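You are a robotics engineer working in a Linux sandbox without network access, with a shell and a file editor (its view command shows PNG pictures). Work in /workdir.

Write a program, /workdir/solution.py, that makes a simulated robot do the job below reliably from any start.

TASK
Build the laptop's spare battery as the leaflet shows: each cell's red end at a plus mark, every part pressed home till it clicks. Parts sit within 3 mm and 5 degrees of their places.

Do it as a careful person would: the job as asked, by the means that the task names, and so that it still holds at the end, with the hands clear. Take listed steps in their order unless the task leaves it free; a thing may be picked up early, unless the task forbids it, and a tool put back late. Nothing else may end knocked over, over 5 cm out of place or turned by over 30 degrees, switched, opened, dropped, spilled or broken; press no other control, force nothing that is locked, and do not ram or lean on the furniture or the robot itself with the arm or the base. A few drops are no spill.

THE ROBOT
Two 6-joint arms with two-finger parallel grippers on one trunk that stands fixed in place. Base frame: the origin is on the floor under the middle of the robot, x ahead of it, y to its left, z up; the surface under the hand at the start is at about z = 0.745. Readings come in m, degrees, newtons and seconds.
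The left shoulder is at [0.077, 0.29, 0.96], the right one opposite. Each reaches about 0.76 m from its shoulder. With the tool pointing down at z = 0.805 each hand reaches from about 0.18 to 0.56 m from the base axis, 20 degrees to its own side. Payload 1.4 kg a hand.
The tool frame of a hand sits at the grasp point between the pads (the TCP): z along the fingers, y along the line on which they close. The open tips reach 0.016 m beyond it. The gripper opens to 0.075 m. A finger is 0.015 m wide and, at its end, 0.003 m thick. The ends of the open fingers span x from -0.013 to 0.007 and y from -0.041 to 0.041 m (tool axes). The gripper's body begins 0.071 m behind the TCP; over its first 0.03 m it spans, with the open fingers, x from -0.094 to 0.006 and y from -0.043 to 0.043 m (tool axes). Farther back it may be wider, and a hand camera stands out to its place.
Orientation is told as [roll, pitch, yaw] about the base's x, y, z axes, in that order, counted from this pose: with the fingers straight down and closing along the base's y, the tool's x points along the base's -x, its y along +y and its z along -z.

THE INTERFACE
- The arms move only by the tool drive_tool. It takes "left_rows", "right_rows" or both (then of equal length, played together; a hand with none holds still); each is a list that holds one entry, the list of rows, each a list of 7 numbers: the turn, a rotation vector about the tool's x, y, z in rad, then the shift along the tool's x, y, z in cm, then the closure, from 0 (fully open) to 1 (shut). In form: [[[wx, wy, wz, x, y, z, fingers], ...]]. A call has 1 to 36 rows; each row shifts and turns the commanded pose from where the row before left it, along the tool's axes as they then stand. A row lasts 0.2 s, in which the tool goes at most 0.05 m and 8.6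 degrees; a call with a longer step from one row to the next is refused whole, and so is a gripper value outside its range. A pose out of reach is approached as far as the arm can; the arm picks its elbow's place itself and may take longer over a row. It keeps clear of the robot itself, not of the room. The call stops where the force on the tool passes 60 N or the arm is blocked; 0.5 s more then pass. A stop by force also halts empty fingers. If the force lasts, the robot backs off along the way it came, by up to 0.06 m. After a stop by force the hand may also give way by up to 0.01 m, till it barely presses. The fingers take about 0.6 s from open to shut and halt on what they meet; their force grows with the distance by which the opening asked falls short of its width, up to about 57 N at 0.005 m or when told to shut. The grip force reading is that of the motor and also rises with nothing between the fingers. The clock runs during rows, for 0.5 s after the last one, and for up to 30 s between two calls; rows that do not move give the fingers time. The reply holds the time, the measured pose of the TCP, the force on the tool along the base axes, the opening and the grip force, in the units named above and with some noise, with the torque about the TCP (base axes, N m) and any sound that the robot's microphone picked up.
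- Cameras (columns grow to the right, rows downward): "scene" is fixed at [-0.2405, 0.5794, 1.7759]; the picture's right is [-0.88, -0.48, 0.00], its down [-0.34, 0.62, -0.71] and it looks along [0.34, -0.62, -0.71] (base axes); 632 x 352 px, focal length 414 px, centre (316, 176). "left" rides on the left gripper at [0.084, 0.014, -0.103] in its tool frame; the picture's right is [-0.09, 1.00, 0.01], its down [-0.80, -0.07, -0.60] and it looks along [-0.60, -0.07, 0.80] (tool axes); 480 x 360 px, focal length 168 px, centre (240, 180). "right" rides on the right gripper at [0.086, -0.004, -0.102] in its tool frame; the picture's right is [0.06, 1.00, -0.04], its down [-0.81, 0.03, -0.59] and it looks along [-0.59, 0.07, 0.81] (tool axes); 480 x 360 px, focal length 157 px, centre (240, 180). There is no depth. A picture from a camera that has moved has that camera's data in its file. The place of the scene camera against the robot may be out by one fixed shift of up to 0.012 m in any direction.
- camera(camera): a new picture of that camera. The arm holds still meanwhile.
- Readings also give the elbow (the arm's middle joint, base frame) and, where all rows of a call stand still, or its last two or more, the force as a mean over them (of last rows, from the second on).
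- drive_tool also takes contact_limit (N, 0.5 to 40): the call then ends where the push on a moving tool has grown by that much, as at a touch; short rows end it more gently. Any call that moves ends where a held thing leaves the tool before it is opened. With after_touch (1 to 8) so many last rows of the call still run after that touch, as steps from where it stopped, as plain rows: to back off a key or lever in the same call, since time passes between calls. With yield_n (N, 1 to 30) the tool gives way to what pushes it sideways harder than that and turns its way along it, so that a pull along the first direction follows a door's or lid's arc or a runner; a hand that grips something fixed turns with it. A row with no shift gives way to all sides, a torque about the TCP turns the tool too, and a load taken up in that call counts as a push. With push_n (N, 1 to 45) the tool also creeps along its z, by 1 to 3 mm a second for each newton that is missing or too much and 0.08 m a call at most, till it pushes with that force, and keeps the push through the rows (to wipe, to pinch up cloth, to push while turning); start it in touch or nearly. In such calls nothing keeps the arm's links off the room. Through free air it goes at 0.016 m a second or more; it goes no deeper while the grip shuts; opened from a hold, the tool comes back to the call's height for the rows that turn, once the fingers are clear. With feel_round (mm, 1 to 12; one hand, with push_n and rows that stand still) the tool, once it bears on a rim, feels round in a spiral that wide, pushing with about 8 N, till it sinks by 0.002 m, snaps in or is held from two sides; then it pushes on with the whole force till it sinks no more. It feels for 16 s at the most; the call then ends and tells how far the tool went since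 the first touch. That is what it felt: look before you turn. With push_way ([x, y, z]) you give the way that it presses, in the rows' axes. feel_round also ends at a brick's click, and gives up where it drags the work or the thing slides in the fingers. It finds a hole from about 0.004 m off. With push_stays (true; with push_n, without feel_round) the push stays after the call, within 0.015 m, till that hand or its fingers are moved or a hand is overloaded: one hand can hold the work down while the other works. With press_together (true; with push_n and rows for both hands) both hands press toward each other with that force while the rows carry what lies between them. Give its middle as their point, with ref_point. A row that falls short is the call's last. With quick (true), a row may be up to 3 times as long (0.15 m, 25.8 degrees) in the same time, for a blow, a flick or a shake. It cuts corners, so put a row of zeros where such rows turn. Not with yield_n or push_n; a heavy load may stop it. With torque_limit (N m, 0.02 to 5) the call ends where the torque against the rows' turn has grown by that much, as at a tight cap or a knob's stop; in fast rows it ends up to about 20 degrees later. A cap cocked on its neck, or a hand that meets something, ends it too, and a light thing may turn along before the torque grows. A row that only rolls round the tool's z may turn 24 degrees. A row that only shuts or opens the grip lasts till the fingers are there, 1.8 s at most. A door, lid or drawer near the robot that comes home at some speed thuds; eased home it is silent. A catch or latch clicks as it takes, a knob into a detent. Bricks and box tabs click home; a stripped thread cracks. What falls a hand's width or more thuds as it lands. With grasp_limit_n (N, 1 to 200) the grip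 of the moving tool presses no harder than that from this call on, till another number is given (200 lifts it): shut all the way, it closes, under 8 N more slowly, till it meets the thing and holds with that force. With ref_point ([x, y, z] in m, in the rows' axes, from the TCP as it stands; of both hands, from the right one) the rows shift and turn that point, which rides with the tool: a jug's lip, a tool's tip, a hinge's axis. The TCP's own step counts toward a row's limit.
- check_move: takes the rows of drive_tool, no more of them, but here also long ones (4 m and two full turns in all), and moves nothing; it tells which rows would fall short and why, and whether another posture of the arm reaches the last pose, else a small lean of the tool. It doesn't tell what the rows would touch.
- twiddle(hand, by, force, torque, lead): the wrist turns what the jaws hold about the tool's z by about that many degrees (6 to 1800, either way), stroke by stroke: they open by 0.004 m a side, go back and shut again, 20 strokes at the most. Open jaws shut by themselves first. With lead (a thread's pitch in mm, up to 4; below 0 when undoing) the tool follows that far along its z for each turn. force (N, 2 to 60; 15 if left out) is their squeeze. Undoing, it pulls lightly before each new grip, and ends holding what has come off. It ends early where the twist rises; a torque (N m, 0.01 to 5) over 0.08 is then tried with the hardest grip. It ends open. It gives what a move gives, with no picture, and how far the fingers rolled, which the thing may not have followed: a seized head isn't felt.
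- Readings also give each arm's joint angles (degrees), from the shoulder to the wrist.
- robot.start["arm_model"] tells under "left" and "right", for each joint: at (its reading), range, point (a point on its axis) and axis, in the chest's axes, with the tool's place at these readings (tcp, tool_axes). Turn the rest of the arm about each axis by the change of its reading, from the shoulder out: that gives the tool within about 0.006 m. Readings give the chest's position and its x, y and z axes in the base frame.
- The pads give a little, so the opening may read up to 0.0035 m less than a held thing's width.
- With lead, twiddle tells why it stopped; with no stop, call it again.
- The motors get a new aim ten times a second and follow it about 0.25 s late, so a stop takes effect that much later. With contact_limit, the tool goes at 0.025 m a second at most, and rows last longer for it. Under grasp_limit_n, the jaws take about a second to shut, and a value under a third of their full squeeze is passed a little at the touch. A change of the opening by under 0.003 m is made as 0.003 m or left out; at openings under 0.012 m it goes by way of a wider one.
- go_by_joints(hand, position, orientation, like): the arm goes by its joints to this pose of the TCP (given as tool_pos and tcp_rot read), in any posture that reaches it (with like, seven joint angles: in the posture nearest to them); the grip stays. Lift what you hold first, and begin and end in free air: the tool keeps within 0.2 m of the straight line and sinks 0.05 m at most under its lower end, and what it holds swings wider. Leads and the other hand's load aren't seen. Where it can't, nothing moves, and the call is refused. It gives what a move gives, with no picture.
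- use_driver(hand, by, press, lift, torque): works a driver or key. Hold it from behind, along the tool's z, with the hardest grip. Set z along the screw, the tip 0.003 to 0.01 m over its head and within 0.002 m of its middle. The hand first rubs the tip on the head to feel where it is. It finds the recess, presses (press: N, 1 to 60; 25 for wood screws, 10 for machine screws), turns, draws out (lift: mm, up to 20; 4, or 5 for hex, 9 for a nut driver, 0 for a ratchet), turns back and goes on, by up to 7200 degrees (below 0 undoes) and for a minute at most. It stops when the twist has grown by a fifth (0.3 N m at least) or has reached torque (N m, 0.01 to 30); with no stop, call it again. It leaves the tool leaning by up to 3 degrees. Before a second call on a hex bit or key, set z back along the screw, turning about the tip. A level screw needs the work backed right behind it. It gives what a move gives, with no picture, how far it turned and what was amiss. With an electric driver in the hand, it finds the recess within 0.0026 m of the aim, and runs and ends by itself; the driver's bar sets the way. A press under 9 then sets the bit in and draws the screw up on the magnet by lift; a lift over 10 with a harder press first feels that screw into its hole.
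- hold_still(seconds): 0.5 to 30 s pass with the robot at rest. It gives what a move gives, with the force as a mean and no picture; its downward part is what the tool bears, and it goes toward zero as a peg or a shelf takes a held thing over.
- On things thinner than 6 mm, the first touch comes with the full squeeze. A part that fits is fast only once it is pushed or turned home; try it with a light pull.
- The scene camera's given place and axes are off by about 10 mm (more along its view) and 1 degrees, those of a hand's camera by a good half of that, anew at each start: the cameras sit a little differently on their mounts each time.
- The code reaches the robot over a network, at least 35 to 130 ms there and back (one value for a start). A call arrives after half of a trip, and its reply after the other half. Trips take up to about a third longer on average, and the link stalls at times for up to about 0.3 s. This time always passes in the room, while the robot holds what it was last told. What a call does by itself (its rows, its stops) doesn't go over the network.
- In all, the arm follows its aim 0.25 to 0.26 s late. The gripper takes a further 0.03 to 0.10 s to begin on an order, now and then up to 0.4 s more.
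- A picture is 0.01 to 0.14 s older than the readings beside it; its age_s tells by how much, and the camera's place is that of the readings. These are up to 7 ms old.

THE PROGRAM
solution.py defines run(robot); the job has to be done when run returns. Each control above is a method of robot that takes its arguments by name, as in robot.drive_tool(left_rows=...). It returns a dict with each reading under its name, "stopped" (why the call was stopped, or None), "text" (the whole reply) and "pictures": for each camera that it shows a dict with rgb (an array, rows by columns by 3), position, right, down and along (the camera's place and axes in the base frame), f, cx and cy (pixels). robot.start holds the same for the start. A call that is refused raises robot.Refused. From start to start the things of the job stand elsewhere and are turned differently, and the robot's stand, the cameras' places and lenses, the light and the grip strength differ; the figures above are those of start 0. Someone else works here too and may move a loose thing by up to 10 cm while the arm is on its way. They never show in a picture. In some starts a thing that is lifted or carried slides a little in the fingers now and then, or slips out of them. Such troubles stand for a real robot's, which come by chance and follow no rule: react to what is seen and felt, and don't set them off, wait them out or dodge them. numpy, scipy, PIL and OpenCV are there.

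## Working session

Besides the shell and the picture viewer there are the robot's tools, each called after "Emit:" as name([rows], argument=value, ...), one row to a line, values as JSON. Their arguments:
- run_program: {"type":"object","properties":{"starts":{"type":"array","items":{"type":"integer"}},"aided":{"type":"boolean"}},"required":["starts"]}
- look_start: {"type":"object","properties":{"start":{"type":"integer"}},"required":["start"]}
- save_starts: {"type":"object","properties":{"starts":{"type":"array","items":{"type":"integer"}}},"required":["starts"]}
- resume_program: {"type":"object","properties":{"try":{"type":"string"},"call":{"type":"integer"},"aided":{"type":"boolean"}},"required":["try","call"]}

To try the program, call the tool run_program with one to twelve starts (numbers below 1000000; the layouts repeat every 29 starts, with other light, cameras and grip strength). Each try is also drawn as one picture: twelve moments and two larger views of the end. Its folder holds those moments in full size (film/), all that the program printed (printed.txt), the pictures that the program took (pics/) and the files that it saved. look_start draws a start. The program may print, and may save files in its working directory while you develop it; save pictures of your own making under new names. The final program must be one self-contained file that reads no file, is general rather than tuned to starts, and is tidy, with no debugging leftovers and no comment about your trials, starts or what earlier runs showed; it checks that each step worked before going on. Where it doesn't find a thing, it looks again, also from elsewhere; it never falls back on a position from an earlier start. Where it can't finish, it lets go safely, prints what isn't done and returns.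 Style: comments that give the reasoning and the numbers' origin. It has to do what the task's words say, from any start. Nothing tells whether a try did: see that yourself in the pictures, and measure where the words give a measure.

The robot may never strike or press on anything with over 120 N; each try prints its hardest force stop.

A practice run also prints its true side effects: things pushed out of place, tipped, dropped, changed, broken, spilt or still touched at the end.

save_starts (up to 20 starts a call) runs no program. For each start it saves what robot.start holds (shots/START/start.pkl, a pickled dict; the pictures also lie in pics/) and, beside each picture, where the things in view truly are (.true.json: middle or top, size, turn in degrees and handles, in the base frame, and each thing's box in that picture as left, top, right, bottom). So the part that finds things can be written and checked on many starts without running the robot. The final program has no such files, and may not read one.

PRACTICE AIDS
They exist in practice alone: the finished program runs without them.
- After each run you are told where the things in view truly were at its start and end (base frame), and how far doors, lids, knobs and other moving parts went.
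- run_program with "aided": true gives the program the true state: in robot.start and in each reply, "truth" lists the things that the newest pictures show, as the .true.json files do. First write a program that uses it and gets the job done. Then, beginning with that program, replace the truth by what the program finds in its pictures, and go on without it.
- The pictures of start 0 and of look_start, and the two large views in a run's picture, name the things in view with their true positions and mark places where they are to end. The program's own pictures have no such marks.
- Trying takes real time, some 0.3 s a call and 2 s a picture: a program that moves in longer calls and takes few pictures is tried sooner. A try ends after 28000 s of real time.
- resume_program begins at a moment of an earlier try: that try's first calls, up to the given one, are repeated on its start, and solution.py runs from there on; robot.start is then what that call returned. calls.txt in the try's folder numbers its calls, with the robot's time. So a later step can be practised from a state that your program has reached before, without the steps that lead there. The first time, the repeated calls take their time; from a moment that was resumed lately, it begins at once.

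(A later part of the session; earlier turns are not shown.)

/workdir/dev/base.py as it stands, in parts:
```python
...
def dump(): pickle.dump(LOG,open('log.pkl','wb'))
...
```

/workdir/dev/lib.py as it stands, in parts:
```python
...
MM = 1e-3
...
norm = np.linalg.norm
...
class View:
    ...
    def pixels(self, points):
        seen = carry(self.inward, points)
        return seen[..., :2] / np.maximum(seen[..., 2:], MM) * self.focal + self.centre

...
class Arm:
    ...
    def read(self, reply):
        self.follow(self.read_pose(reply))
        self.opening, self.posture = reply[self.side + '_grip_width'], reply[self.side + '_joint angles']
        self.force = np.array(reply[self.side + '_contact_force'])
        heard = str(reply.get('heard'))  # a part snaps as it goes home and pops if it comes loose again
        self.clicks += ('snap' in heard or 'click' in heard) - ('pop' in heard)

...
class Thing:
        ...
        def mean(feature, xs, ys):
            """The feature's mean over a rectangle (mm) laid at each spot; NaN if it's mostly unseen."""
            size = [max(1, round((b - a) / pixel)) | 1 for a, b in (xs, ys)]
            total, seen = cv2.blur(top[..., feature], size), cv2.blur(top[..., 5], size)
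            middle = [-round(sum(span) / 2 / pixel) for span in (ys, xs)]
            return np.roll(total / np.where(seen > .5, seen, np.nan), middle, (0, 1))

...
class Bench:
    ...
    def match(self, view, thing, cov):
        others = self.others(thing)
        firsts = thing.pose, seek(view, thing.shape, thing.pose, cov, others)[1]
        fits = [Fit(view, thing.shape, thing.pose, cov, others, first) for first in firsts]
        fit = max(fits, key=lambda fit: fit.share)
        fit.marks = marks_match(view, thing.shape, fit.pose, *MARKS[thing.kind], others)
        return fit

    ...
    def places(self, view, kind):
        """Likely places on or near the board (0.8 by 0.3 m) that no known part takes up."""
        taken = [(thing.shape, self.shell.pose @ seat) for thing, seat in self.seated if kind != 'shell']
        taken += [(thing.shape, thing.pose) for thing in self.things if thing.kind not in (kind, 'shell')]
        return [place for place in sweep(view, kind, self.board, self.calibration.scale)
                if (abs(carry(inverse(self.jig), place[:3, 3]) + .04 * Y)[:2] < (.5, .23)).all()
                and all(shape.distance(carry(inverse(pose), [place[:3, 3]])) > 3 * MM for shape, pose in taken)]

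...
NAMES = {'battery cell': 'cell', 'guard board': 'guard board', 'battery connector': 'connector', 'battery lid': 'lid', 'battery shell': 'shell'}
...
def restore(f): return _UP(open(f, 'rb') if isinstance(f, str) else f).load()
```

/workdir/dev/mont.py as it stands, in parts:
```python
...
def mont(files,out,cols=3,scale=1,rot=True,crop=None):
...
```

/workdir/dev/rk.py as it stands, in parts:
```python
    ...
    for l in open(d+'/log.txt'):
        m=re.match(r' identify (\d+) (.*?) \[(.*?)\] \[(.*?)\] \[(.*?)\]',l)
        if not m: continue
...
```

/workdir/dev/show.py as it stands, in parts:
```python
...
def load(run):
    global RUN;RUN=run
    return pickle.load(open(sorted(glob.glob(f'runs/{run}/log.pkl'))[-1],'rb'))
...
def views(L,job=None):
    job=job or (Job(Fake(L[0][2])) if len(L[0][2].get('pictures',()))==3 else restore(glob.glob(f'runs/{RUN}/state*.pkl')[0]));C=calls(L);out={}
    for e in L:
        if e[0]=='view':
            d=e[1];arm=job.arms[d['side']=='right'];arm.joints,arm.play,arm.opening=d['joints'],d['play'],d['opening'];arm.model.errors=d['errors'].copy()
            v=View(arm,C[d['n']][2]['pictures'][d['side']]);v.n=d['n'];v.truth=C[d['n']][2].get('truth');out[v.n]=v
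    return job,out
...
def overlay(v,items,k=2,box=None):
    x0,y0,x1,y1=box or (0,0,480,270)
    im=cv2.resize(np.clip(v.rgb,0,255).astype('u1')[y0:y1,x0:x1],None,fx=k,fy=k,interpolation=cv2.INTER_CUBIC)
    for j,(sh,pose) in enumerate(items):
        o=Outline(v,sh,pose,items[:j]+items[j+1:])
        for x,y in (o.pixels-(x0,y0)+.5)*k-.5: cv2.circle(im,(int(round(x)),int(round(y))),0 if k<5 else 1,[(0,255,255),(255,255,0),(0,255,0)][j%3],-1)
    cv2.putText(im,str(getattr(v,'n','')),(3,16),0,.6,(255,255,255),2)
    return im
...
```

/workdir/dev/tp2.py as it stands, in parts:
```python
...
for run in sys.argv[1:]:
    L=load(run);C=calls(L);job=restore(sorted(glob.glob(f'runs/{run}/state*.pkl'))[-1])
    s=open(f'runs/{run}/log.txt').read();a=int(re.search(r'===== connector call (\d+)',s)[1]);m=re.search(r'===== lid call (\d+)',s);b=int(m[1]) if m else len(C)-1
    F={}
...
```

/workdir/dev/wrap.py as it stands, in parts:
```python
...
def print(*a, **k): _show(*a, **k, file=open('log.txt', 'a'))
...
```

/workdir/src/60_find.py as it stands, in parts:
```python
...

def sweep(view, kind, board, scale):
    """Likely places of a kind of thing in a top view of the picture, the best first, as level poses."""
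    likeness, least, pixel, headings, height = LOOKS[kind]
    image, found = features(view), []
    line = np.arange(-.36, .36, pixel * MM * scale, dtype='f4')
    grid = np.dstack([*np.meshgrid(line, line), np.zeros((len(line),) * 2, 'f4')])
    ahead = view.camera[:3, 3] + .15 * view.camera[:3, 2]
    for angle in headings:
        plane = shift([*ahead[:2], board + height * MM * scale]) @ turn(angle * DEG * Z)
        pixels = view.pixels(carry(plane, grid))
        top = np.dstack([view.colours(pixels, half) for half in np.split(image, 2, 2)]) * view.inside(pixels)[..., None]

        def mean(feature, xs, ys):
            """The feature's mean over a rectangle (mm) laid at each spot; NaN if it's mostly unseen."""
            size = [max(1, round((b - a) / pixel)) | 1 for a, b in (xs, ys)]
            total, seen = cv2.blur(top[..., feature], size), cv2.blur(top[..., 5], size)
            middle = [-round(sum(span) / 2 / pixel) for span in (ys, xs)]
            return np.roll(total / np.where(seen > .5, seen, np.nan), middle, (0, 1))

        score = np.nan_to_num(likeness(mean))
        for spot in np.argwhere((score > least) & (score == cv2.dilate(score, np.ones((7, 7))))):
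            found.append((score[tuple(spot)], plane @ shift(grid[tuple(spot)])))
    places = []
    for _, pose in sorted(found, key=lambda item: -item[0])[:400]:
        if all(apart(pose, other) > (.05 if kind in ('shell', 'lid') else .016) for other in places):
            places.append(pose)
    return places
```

Emit:
resume_program(try="055_start139", call=658, aided=true)

```text
start 139: the program ran to its end; ended at 1241 s after 162 calls; force stops 0; side effects: none; picture: runs/057_start139/film.png
truly, at the start (base frame, m): battery cell middle [0.317, 0.174, 0.766], turned -3.0 degrees; battery cell middle [0.387, 0.232, 0.766], turned 90.0 degrees; battery cell middle [0.502, 0.275, 0.766], turned 118.0 degrees; battery cell middle [0.278, 0.128, 0.766], turned 21.0 degrees; battery cell middle [0.367, 0.083, 0.766], turned 144.0 degrees; battery cell middle [0.476, 0.124, 0.766], turned 37.0 degrees; guard board middle [0.325, -0.38, 0.765], turned 44.0 degrees; battery connector middle [0.301, -0.322, 0.764], turned 13.0 degrees; battery lid middle [0.494, -0.402, 0.766], turned -54.0 degrees; teal battery work board middle [0.402, -0.083, 0.754], turned -90.0 degrees; battery shell middle [0.44, -0.083, 0.766], turned -90.0 degrees; water bottle middle [-0.059, 0.567, 0.959], turned 32.0 degrees
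truly, at the end (base frame, m): battery cell middle [0.451, -0.126, 0.769], turned -90.0 degrees; battery cell middle [0.428, 0.002, 0.769], turned -89.0 degrees; battery cell middle [0.428, -0.126, 0.769], turned -89.0 degrees; battery cell middle [0.451, -0.062, 0.769], turned -91.0 degrees; battery cell middle [0.451, 0.002, 0.769], turned -90.0 degrees; battery lid middle [0.439, -0.079, 0.772], turned -90.0 degrees; water bottle middle [-0.059, 0.567, 0.959], turned 32.0 degrees
```

```bash
cd /workdir && cut -c1-200 runs/057_start139/log.txt | head -50; head -5 runs/057_start139/calls.txt; sed -n 655,670p runs/057_start139/calls.txt
```

```text
lost at [ 343.3 -242.5  796. ]
===== connector call 0 t 953
 identify 6 connector [2.6 2.2 1.9 1.6] [0. 0. 1.] [ 357.1 -250.6  770.5]
 identify 9 connector [12.1 11.2 10.2 10. ] [0. 0. 1.] [ 185.3 -364.4  753.2]
 identify 13 connector [15.7 15.4 15.4 15.2] [1. 0. 0.] [ 185.  -365.1  748.3]
 identify 16 connector [22.6 19.5 18.6 18.6] [0. 0. 1.] [ 184.2 -367.5  757.2]
 identify 19 connector [28.6 25.9 24.6 24.5] [0. 0. 1.] [ 183.9 -369.   756.4]
 identify 23 connector [36.  32.1 29.4 29. ] [0. 0. 1.] [ 184.3 -371.2  759.4]
 identify 27 connector [13.6 10.5 10.3 10.1] [1. 0. 0.] [ 381.3 -180.1  762.8]
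 identify 29 connector [30.5 23.3 21.6 18.4] [1. 0. 0.] [ 381.9 -179.7  762.3]
PLAN connector 5.84 19.86 right [0. 1. 0.] -32.44 0 True
 watch 32 connector 0.99 0.67 [-0.2  0.5 -0.1 -0.7  0.3  0.2]
 watch 35 connector 1.0 0.68 [-0.2  0.2  0.1 -0.5  0.4  0.1]
  z 4.56
 grip 19.5 20.22 [-0.1 -0.1  0.3  0.   0.6 -0.7]
 held 42 0.95 0.95 0.95 0 [ 0.  -0.6  0.   0.8  0.2 -0.7]
 identify 57 connector [12.3  9.   8.7  8.7] [0. 0. 1.] [ 339.5 -250.   764.5]
 identify 59 connector [28.9 20.6 18.4 18.3] [0. 0. 1.] [ 340.  -249.3  764.7]
PLAN connector 0.69 3.93 right [ 0. -1.  0.] 0.75 0 False
 watch 62 connector 1.0 0.48 [-0.1 -0.1  0.   0.5  0.2 -0.2]
 watch 65 connector 1.0 0.63 [ 0.  -0.1 -0.3  0.2 -0.5 -1. ]
  z 7.15
 grip 19.5 20.22 [-0.1  0.  -0.1  0.1  0.4  0. ]
 held 72 0.7 0.69 0.69 0 [ 0.  -0.4  0.  -0.7 -0.1  0.1]
 held 76 0.85 0.85 0.85 0 [ 0.  -0.2  0.   0.   0.  -0.1]
 watch 76 shell 0.72 0.8 [-0.2  0.   0.4  0.   0.7  0.2]
 held 79 0.95 0.95 0.95 0 [ 0.  -0.1  0.   0.   0.  -0.1]
 watch 79 shell 0.74 0.68 [ 0.   0.  -0.1  0.2  0.6 -0.1]
  over [-1.  1.  0.] [-9.9  2.8 -0.1  2.8 -1.2 13.5] TRUE [ 3.1 -1.  13.7] yaw -1 tilt 10 sh 766 0
  dip 6.74 [ 3.1 -0.4  6.8] [3.8 1.3 1.1] TRUE [ 4.1 -1.   7.7] yaw -1 tilt 10 sh 766 0
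  drawn [-0.2  2.7  5.9] [-1.5 -0.4  0.7] TRUE [2.1 2.  6.7] yaw -1 tilt 11 sh 766 0
  low [-1.   3.   5.5] [-1.1 -1.2  5.4] TRUE [2.1 2.  6.7] yaw -1 tilt 10 sh 766 0
  level [ 0.3  2.7  0.  -1.4  0.8  3.9] [-0.1 -1.4  3.8] TRUE [2.1 1.  4.7] yaw 0 tilt 4 sh 766 0
 held 97 1.0 1.0 1.0 0 [0.  0.1 0.  0.  0.  0. ]
 watch 97 shell 0.71 0.87 [ 0.   0.1  0.3 -2.6  0.1  0.6]
  seen [ 0.3  2.7 -0.3  1.2 -0.1  3.3] TRUE [2.1 1.  4.7] yaw 0 tilt 4 sh 766 0
  push 12 [ 0.6 -4.4  8.8] TRUE [2.1 1.  4.7] yaw 0 tilt 4 sh 766 0
   [99] ['heard: snap']
  push 22 [-1.1 -5.2 18.9] TRUE [0.1 1.  1.7] yaw 0 tilt 3 sh 765 0
 watch 105 shell 0.82 0.9 [ 0.1 -0.2 -0.3  0.3 -0.2  0.8]
===== lid call 105 t 0
PLAN lid 0.65 5.29 right [0. 1. 0.] 0.09 0 False
 watch 110 lid 0.87 0.72 [-0.2  0.   0.  -0.3 -0.5 -0.7]
 watch 113 lid 0.84 0.66 [-0.3 -0.2  0.   0.4  0.  -0.6]
  z 7.17
 grip 51.0 50.83 [ 0.2 -0.1  0.1  0.2 -0.4  3. ]
 held 122 0.97 0.97 0.97 0 [-0.5  0.   0.  -0.6  0.3  0. ]
 held 126 0.93 0.93 0.93 0 [-0.1 -0.1  0.   0.   0.   0.1]
 watch 126 shell 0.76 0.73 [ 0.5  0.2 -0.2 -2.5  1.  -1. ]
 held 130 0.87 0.87 0.87 0 [ 0.  -0.1  0.   0.   0.   0.1]
1 3.4 s drive_tool
2 8.2 s drive_tool
3 8.2 s camera
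4 21.7 s drive_tool
5 21.8 s camera
655 949.4 s drive_tool
656 951.2 s drive_tool
657 952.4 s drive_tool
658 953.2 s go_by_joints
659 954.7 s drive_tool
660 955.5 s drive_tool
661 957.6 s drive_tool
662 957.7 s camera
663 959.9 s drive_tool
664 960.0 s camera
665 969.4 s drive_tool
666 970.8 s drive_tool
667 970.8 s camera
668 983.0 s drive_tool
669 983.8 s drive_tool
670 987.8 s drive_tool
```

```bash
cd /workdir && cat > dev/pl.py <<'E'
from dev.show import *
import dev.lib as lib
run=sys.argv[1];L=load(run);job,V=views(L);kind=sys.argv[3] if len(sys.argv)>3 else 'connector'
src=open('src/60_find.py').read();src=src[src.index('def sweep'):].replace('for _, pose in sorted','for sc, pose in sorted').replace('places.append(pose)','places.append(pose);SC[id(pose)]=sc')
lib.SC={};exec(src,lib.__dict__)
S=sorted(int(f.split('state')[1][:-4]) for f in glob.glob(f'runs/{run}/state*.pkl'))
ims=[]
for n in map(int,sys.argv[2].split(',')):
    j=restore(f'runs/{run}/state{([k for k in S if k<=n] or S[:1])[-1]}.pkl')
    v=V[n];im=overlay(v,[],2)
    for r,p in enumerate(j.places(v,kind)[:10]):
        print(n,r,round(float(lib.SC[id(p)]),2),(p[:3,3]/MM).round())
        x,y=(v.pixels(p[:3,3])+.5)*2;cv2.circle(im,(int(x),int(y)),16,(255,255,0),1);cv2.putText(im,str(r),(int(x)+14,int(y)-10),0,.5,(255,255,0),1)
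    ims.append(im)
mont(ims,'v/a.png',2,1,rot=False)
E
python3 -m dev.pl 057_start139 4,6,9,27
```

```text
4 0 6.38 [ 344. -241.  766.]
4 1 1.64 [ 186. -351.  766.]
4 2 1.53 [ 254. -471.  766.]
4 3 1.09 [ 191. -403.  766.]
4 4 1.05 [ 261. -403.  766.]
6 0 5.58 [ 383. -179.  766.]
6 1 3.69 [ 468. -148.  766.]
6 2 2.05 [ 497. -276.  766.]
6 3 1.54 [ 337. -466.  766.]
6 4 1.53 [ 442. -251.  766.]
6 5 1.5 [ 385. -513.  766.]
6 6 1.35 [ 469. -524.  766.]
6 7 1.21 [ 506. -344.  766.]
9 0 2.96 [ 180. -439.  766.]
9 1 1.57 [ 189. -364.  766.]
9 2 1.4 [ 367. -195.  766.]
27 0 5.65 [ 385. -179.  766.]
27 1 1.96 [ 522. -186.  766.]
27 2 1.96 [ 513. -486.  766.]
27 3 1.8 [ 565. -442.  766.]
27 4 1.58 [ 563. -422.  766.]
27 5 1.53 [ 548. -284.  766.]
27 6 1.38 [ 548. -205.  766.]
27 7 1.26 [ 477. -172.  766.]
27 8 1.14 [ 526. -343.  766.]
27 9 1.06 [ 495. -177.  766.]
```

View /workdir/v/a.png

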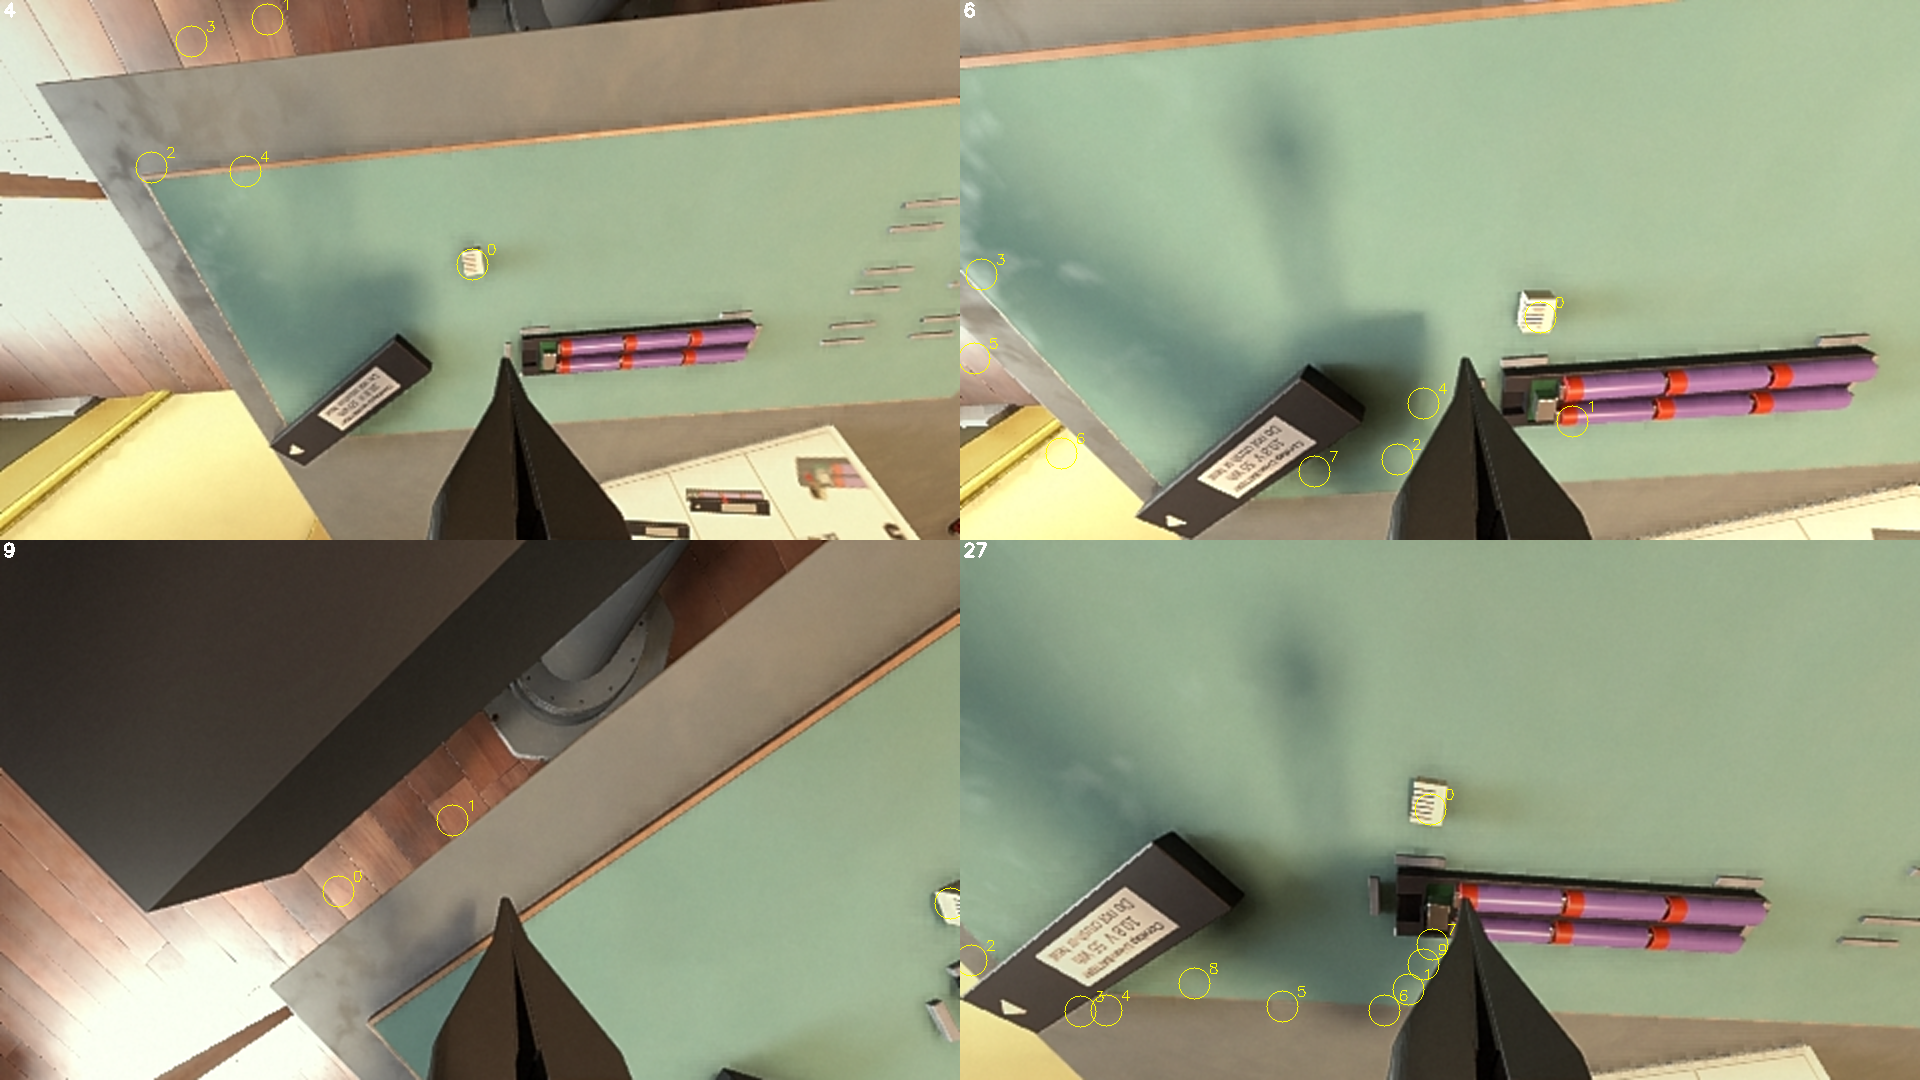

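```bash
cd /workdir && grep -c " identify" runs/*/log.txt | grep -v ":0" | wc -l; grep -h " identify" runs/*/log.txt | wc -l; ls runs | sed 's/_.*//' | uniq -c | tr '\n' ' '; echo; grep -c " identify" runs/*/log.txt | grep -v ":0" | sed 's/runs.//; s/.log.txt//' | tr '\n' ' '; du -sh runs; df -h . | tail -1; ls runs/*/log.pkl | wc -l
```

```text
108
1401
      1 002       1 003       4 004       1 005       2 006       1 007       2 008       1 009       1 010       1 011       1 012       1 013       3 014       1 015       1 016       1 017       4 018       1 019       1 020       1 021       1 022       1 023       1 024       1 025       1 026       1 027       1 028       1 029       1 030       1 031       2 032       8 033       1 034       8 035       6 036       1 037       1 038       8 039       8 040      12 041       1 042       1 043       1 044      12 045      12 046      12 047       1 048       9 049      12 050      12 051       1 052       1 053       1 054      12 055       2 056       1 057 
018_start1:4 018_start4:5 018_start5:4 018_start7:4 023_start1:2 024_start1:2 025_start1:2 026_start1:2 027_start1:2 028_start1:4 029_start1:2 030_start1:4 031_start1:4 032_start0:6 032_start4:6 033_start11:6 033_start2:134 033_start3:6 033_start5:85 033_start6:6 033_start7:6 033_start8:9 033_start9:11 035_start13:1 035_start14:1 035_start2:1 035_start5:1 035_start6:1 035_start7:1 035_start8:1 035_start9:1 036_start2:9 036_start5:8 036_start6:10 036_start7:4 036_start8:9 036_start9:14 039_start10:15 039_start12:6 039_start13:4 039_start14:23 039_start15:4 039_start16:4 039_start17:7 039_start7:13 040_start0:6 040_start1:6 040_start13:6 040_start15:5 040_start16:6 040_start18:6 040_start19:6 040_start4:6 041_start0:6 041_start15:141 041_start30:6 041_start31:10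 041_start32:19 041_start33:11 041_start34:6 041_start35:29 041_start36:28 041_start37:8 041_start38:6 041_start44:13 042_start32:23 043_start32:2 045_start15:6 045_start39:17 045_start40:6 045_start41:6 045_start42:8 045_start43:80 045_start45:6 045_start46:8 045_start47:23 045_start48:6 045_start58:28 045_start59:6 046_start60:158 046_start61:6 046_start62:7 046_start63:14 046_start64:6 046_start65:9 046_start66:6 046_start67:6 046_start68:8 046_start69:6 046_start70:6 046_start72:8 047_start60:17 047_start65:13 047_start71:24 047_start73:6 047_start74:8 047_start75:6 047_start76:6 047_start77:4 047_start87:6 047_start88:6 047_start89:10 047_start90:6 053_start42:2 054_start65:2 056_start139:6 056_start147:20 057_start139:10 18G	runs
/dev/vda        252G   20G   62G  25% /
141
```

```bash
cd /workdir && cat > dev/ls1.py <<'E'
"""collect, for every identify line in the logs, the likeness round the fitted place"""
from dev.show import *
import dev.lib as lib, re
cv2.setNumThreads(1)
src=open('src/60_find.py').read();src=src[src.index('def sweep'):].replace('for _, pose in sorted','for sc, pose in sorted').replace('places.append(pose)','places.append(pose);SC[id(pose)]=sc')
lib.SC={};exec(src,lib.__dict__)
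out=[]
runs=[d.split('/')[1] for d in sorted(glob.glob('runs/*/log.pkl')) if int(d[5:8])>=39]
for run in runs[int(sys.argv[1])::2]:
    T=open(f'runs/{run}/log.txt').read().split('\n')
    if not any(' identify' in l for l in T): continue
    try:
        L=load(run);job,V=views(L)
        S=sorted(int(f.split('state')[1][:-4]) for f in glob.glob(f'runs/{run}/state*.pkl'))
        j=restore(f'runs/{run}/state{S[-1]}.pkl')
    except Exception as e: print(run,e);continue
    for i,l in enumerate(T):
        m=re.match(r' identify (\d+) (.*?) \[(.*?)\] \[(.*?)\] \[(.*?)\]',l)
        if not m: continue
        n=int(m[1]);kind=m[2];mer,up,p=[np.array(m[k].split(),float) for k in (3,4,5)];p=p*MM
        v=V[n];P=lib.sweep(v,kind,j.board,j.calibration.scale)
        sc=max([lib.SC[id(q)] for q in P if norm(q[:2,3]-p[:2])<.014],default=0)
        tr=[t['centre'] for t in (v.truth or []) if NAMES.get(t['name'])==kind]
        out.append(dict(run=run,n=n,kind=kind,mer=mer/10,up=up,p=p,sc=float(sc),true=norm(np.array(tr[0])-p) if tr else (9 if v.truth else None),nxt=T[i+1][:50],crop=cv2.getRectSubPix(np.clip(v.rgb,0,255).astype('u1'),(64,64),tuple(map(float,np.clip(v.pixels(p),0,479))))))
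pickle.dump(out,open(f'dev/ls{sys.argv[1]}.pkl','wb'))
E
(timeout 560 python3 -m dev.ls1 0 & timeout 560 python3 -m dev.ls1 1; wait) 2>&1 | tail; ls -la dev/ls?.pkl
```

```text
054_start65 list index out of range
053_start42 list index out of range
-rw-r--r-- 1 agent agent 4807052 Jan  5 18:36 dev/ls0.pkl
-rw-r--r-- 1 agent agent 8050506 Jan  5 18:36 dev/ls1.pkl
```

```bash
cd /workdir && cat > dev/ls2.py <<'E'
import pickle,numpy as np,cv2
from dev.mont import mont
np.set_printoptions(suppress=True,precision=1,linewidth=200)
O=sum([pickle.load(open(f'dev/ls{i}.pkl','rb')) for i in (0,1)],[])
# group into sequences
seqs=[]
for o in O:
    s=seqs[-1] if seqs else None
    if s and s[-1]['run']==o['run'] and s[-1]['kind']==o['kind'] and f" identify {o['n']} " in s[-1]['nxt'] and o['mer'][0]>s[-1]['mer'][0] and np.linalg.norm(o['p']-s[-1]['p'])<.03 and len(s)<5 and s[-1]['mer'][0]>=.6*len(s): s.append(o)
    else: seqs.append([o])
pickle.dump(seqs,open('dev/seqs.pkl','wb'))
for kind in ('connector','guard board'):
    S=[s for s in seqs if s[0]['kind']==kind]
    print(kind,len(S),'with truth',sum(s[-1]['true'] is not None for s in S))
    T=[s for s in S if s[-1]['true'] is not None and s[-1]['true']<.014]
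    F=[s for s in S if s[-1]['true'] is not None and s[-1]['true']>=.014]
    print(' true',len(T),'false',len(F))
    print(' true mean sc pct',np.percentile([np.mean([o['sc'] for o in s]) for s in T],[0,2,5,10,25,50,90]).round(2).tolist())
    print(' false mean sc pct',np.percentile([np.mean([o['sc'] for o in s]) for s in F],[10,25,50,75,90,95,100]).round(2).tolist())
    for s in sorted(T,key=lambda s:max(o['sc'] for o in s))[:14]: print('  T',s[0]['run'],s[0]['n'],[round(o['sc'],2) for o in s],[round(float(o['mer'][0]),2) for o in s],s[-1]['up'],s[-1]['p']*1000)
    for s in sorted(F,key=lambda s:-(s[-1]['mer'][0]-.7*len(s))*(len(s)>1))[:22]: print('  F',s[0]['run'],s[0]['n'],[round(o['sc'],2) for o in s],[round(float(o['mer'][0]),2) for o in s],s[-1]['p']*1000,round(s[-1]['true'],3),s[-1]['nxt'][:14])
E
python3 -m dev.ls2
```

```text
connector 294 with truth 294
 true 141 false 153
 true mean sc pct [2.64, 4.17, 5.11, 5.57, 6.27, 6.62, 7.07]
 false mean sc pct [0.0, 0.0, 0.0, 1.18, 6.66, 6.92, 7.39]
  T 047_start73 636 [3.32, 4.18] [1.48, 3.13] [0. 0. 1.] [424.2 -33.8 761.1]
  T 045_start39 630 [5.03, 3.52] [1.25, 2.6] [1. 0. 0.] [ 278.3 -290.8  764.3]
  T 041_start32 810 [0.0, 5.27] [1.48, 3.09] [1. 0. 0.] [410.7 121.7 757.1]
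  T 045_start42 678 [5.38, 5.39] [1.54, 2.96] [0.1 0.  1. ] [284.9   2.3 752.7]
  T 045_start48 619 [5.5, 4.53] [1.36, 2.83] [0. 0. 1.] [298.3  47.4 757.6]
  T 041_start38 88 [5.5, 3.35] [1.71, 3.42] [1. 0. 0.] [ 213.8 -355.4  759.6]
  T 040_start19 72 [5.98, 5.83] [1.73, 3.55] [1. 0. 0.] [ 203.6 -280.5  757.8]
  T 039_start7 691 [6.08, 6.03] [1.42, 3.07] [0. 0. 1.] [262.  -49.2 766.9]
  T 045_start43 934 [5.04, 6.1] [1.55, 3.22] [0. 0. 1.] [315.2 -55.2 770.8]
  T 047_start74 671 [5.75, 6.13] [1.54, 3.04] [0. 0. 1.] [ 265.9 -150.5  757.8]
  T 056_start139 76 [6.06, 6.16] [1.65, 3.25] [1. 0. 0.] [ 277.1 -389.6  763.4]
  T 047_start77 74 [6.16, 5.85] [1.75, 3.54] [1. 0. 0.] [ 203.5 -281.1  758.2]
  T 039_start14 112 [4.86, 6.17] [1.75, 3.5] [1. 0. 0.] [ 289.5 -301.6  770.8]
  T 045_start48 70 [6.25, 5.87] [1.61, 3.37] [1. 0. 0.] [ 203.1 -280.4  756.6]
  F 045_start40 76 [6.65, 6.78] [1.68, 3.5] [ 457.8 -259.9  751.8] 0.017 ===== cell cal
  F 046_start66 71 [6.18, 7.15] [1.59, 3.38] [ 377.4 -209.4  764.2] 0.017 ===== cell cal
  F 039_start16 86 [6.82, 7.03] [1.62, 3.36] [ 203.2 -283.3  757.6] 0.015 ===== cell cal
  F 040_start16 81 [6.79, 7.04] [1.61, 3.25] [ 203.7 -282.9  758.1] 0.015 ===== cell cal
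  F 041_start37 90 [6.55, 7.22] [1.53, 3.22] [ 376.  -210.6  764.8] 0.019 ===== cell cal
  F 046_start66 609 [6.17, 7.1] [1.46, 3.2] [ 334.1 -225.7  767. ] 0.018 PLAN connector
  F 039_start12 83 [7.25, 7.53] [1.45, 3.19] [ 569.4 -211.6  764. ] 0.016 ===== cell cal
  F 045_start58 87 [0.0, 0.0, 0.0] [2.33, 3.02, 3.8] [397.9 -16.1 767.4] 0.272  identify 95 c
  F 047_start74 88 [6.58, 6.61] [1.49, 3.02] [ 204.5 -284.1  757.1] 0.014 ===== cell cal
  F 045_start40 617 [6.48, 7.32] [1.37, 3.01] [ 400.8 -263.1  754.6] 0.018 PLAN connector
  F 041_start37 633 [6.75, 7.28] [1.43, 2.95] [ 333.9 -226.6  767.2] 0.019 PLAN connector
  F 046_start70 71 [6.72, 7.15] [1.31, 2.85] [ 568.1 -212.   765.6] 0.016 ===== cell cal
  F 045_start41 77 [6.84, 7.12] [1.26, 2.81] [ 567.9 -211.5  764.4] 0.016 ===== cell cal
  F 045_start58 101 [0.0, 0.0, 0.0] [2.3, 3.0, 3.47] [412.6  45.9 757.5] 0.333  identify 111 
  F 045_start58 698 [1.23, 6.91, 2.91, 5.51] [1.03, 2.07, 2.9, 4.03] [420.2 -79.7 763.8] 0.129 PLAN connector
  F 041_start15 853 [0.0, 0.0, 0.0] [0.94, 1.89, 2.92] [ 561.4 -361.8  745.3] 9 PLAN connector
  F 041_start15 873 [0.0, 0.0, 0.0, 0.0] [1.03, 1.71, 2.68, 3.53] [ 605.4 -366.9  739.4] 9  identify 881 
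  F 041_start15 815 [7.58, 6.23, 6.17, 5.79, 7.34] [0.95, 1.74, 2.59, 3.3, 4.21] [516.  -62.3 760.1] 0.015  identify 825 
  F 041_start15 897 [0.0, 0.0, 0.0, 0.0, 0.0] [0.81, 1.73, 2.57, 3.26, 4.1] [ 574.1 -364.2  749.6] 9  identify 907 
  F 045_start47 96 [0.0, 0.0, 0.0, 0.0, 0.0] [1.13, 1.73, 2.45, 3.01, 4.04] [440.4  27.8 756.7] 9  identify 111 
  F 041_start15 709 [0.0, 0.0, 0.0, 0.0, 0.0] [0.89, 1.66, 2.48, 3.13, 4.03] [ 586.6 -362.7  744.9] 9  identify 721 
  F 045_start43 135 [0.0, 0.0, 0.0, 0.0, 0.0] [0.87, 1.46, 2.09, 3.01, 3.95] [ 427.5 -134.3  764.6] 0.283  identify 155 
guard board 132 with truth 130
 true 95 false 35
 true mean sc pct [0.0, 0.0, 0.0, 0.0, 0.0, 0.04, 0.27]
 false mean sc pct [0.0, 0.0, 0.0, 0.0, 0.19, 0.24, 0.39]
  T 039_start13 69 [0.0, 0.0] [1.38, 2.5] [0. 0. 1.] [ 341.  -289.7  749.8]
  T 039_start15 66 [0.0, 0.0] [1.67, 2.71] [0. 0. 1.] [ 336.1 -246.5  761.1]
  T 039_start17 69 [0.0, 0.0] [1.44, 2.81] [0. 0. 1.] [ 316.  -292.6  769.6]
  T 040_start13 69 [0.0, 0.0] [1.31, 2.43] [0. 0. 1.] [ 340.8 -289.4  750. ]
  T 041_start0 63 [0.0, 0.0] [1.67, 3.36] [0. 0. 1.] [ 382.1 -292.2  762.7]
  T 041_start32 67 [0.0, 0.0] [1.72, 3.24] [0. 0. 1.] [ 330.  -287.3  760. ]
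  T 041_start32 542 [0.0, 0.0] [1.7, 3.1] [0. 0. 1.] [ 330.4 -287.1  760.9]
  T 041_start36 72 [0.0, 0.0] [1.83, 3.56] [0. 0. 1.] [ 177.5 -418.9  770.2]
  T 041_start38 74 [0.0, 0.0] [1.79, 3.19] [0. 0. 1.] [ 447.9 -281.6  760.2]
  T 045_start46 67 [0.0, 0.0] [1.42, 2.91] [0. 0. 1.] [ 317.  -293.1  772. ]
  T 045_start48 63 [0.0, 0.0] [1.71, 3.31] [0. 0. 1.] [ 360.8 -310.9  756.8]
  T 045_start59 68 [0.0, 0.0] [1.66, 3.38] [0. 0. 1.] [ 296.  -285.   757.3]
  T 046_start61 74 [0.0, 0.0] [1.69, 3.21] [0. 0. 1.] [ 330.8 -287.2  761.6]
  T 046_start63 64 [0.0, 0.0] [1.68, 3.24] [0. 0. 1.] [ 264.1 -437.1  762.7]
  F 039_start16 74 [0.0, 0.0] [1.67, 3.38] [ 298.7 -267.2  757.5] 0.015  identify 86 c
  F 047_start87 63 [0.0, 0.0] [1.67, 3.3] [ 382.3 -290.6  763. ] 0.015  identify 75 c
  F 040_start16 71 [0.0, 0.0] [1.68, 3.27] [ 299.6 -268.1  758.6] 0.015  identify 81 c
  F 045_start43 78 [0.0, 0.0] [1.61, 3.26] [ 325.2 -441.5  771.4] 0.015  identify 90 c
  F 045_start40 69 [0.0, 0.0] [1.71, 3.25] [ 413.4 -318.1  754.1] 0.017  identify 76 c
  F 039_start14 63 [0.0, 0.0] [1.6, 3.23] [ 325.6 -441.9  772.2] 0.015  identify 70 c
  F 046_start72 73 [0.0, 0.37] [1.65, 3.2] [ 308.5 -371.6  770.5] 0.014  identify 80 c
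  F 047_start74 76 [0.41, 0.0] [1.68, 3.09] [ 298.4 -267.   756.8] 0.015  identify 88 c
  F 041_start37 81 [0.0, 0.0] [1.42, 3.06] [ 381.5 -300.3  764.3] 0.019  identify 90 c
  F 046_start66 64 [0.37, 0.0] [1.34, 2.91] [ 302.5 -292.8  766.1] 0.017  identify 71 c
  F 046_start65 82 [0.0] [0.81] [346.7 -26.6 781.5] 9  watch 84 shel
  F 046_start65 84 [0.0] [1.13] [344.  -26.1 783.4] 0.422  identify 90 g
  F 046_start65 90 [0.0] [0.52] [419.1 233.8 768.7] 9  identify 95 c
  F 046_start69 76 [0.32] [1.67] [ 410.9 -318.2  755.6] 0.014    [77] ['head
  F 046_start69 81 [0.0] [3.36] [ 411.6 -318.1  756.2] 0.015    [82] ['head
  F 046_start72 65 [0.0] [0.18] [ 315.8 -445.1  768.2] 0.07  identify 68 g
  F 046_start72 68 [0.0] [0.36] [ 361.1 -446.1  773.6] 0.094  identify 73 g
  F 047_start65 80 [0.0] [0.85] [356.2 -15.5 765.9] 9  watch 82 shel
  F 047_start65 82 [0.0] [1.21] [355.7 -15.5 774.4] 0.436  watch 84 shel
  F 047_start65 84 [0.0] [1.9] [357.  -19.8 767.8] 9  watch 86 shel
  F 047_start65 86 [0.0] [2.92] [354.8 -15.9 772.3] 9  watch 88 shel
  F 047_start65 88 [0.0] [3.48] [355.9 -19.3 766.1] 9  identify 96 g
```

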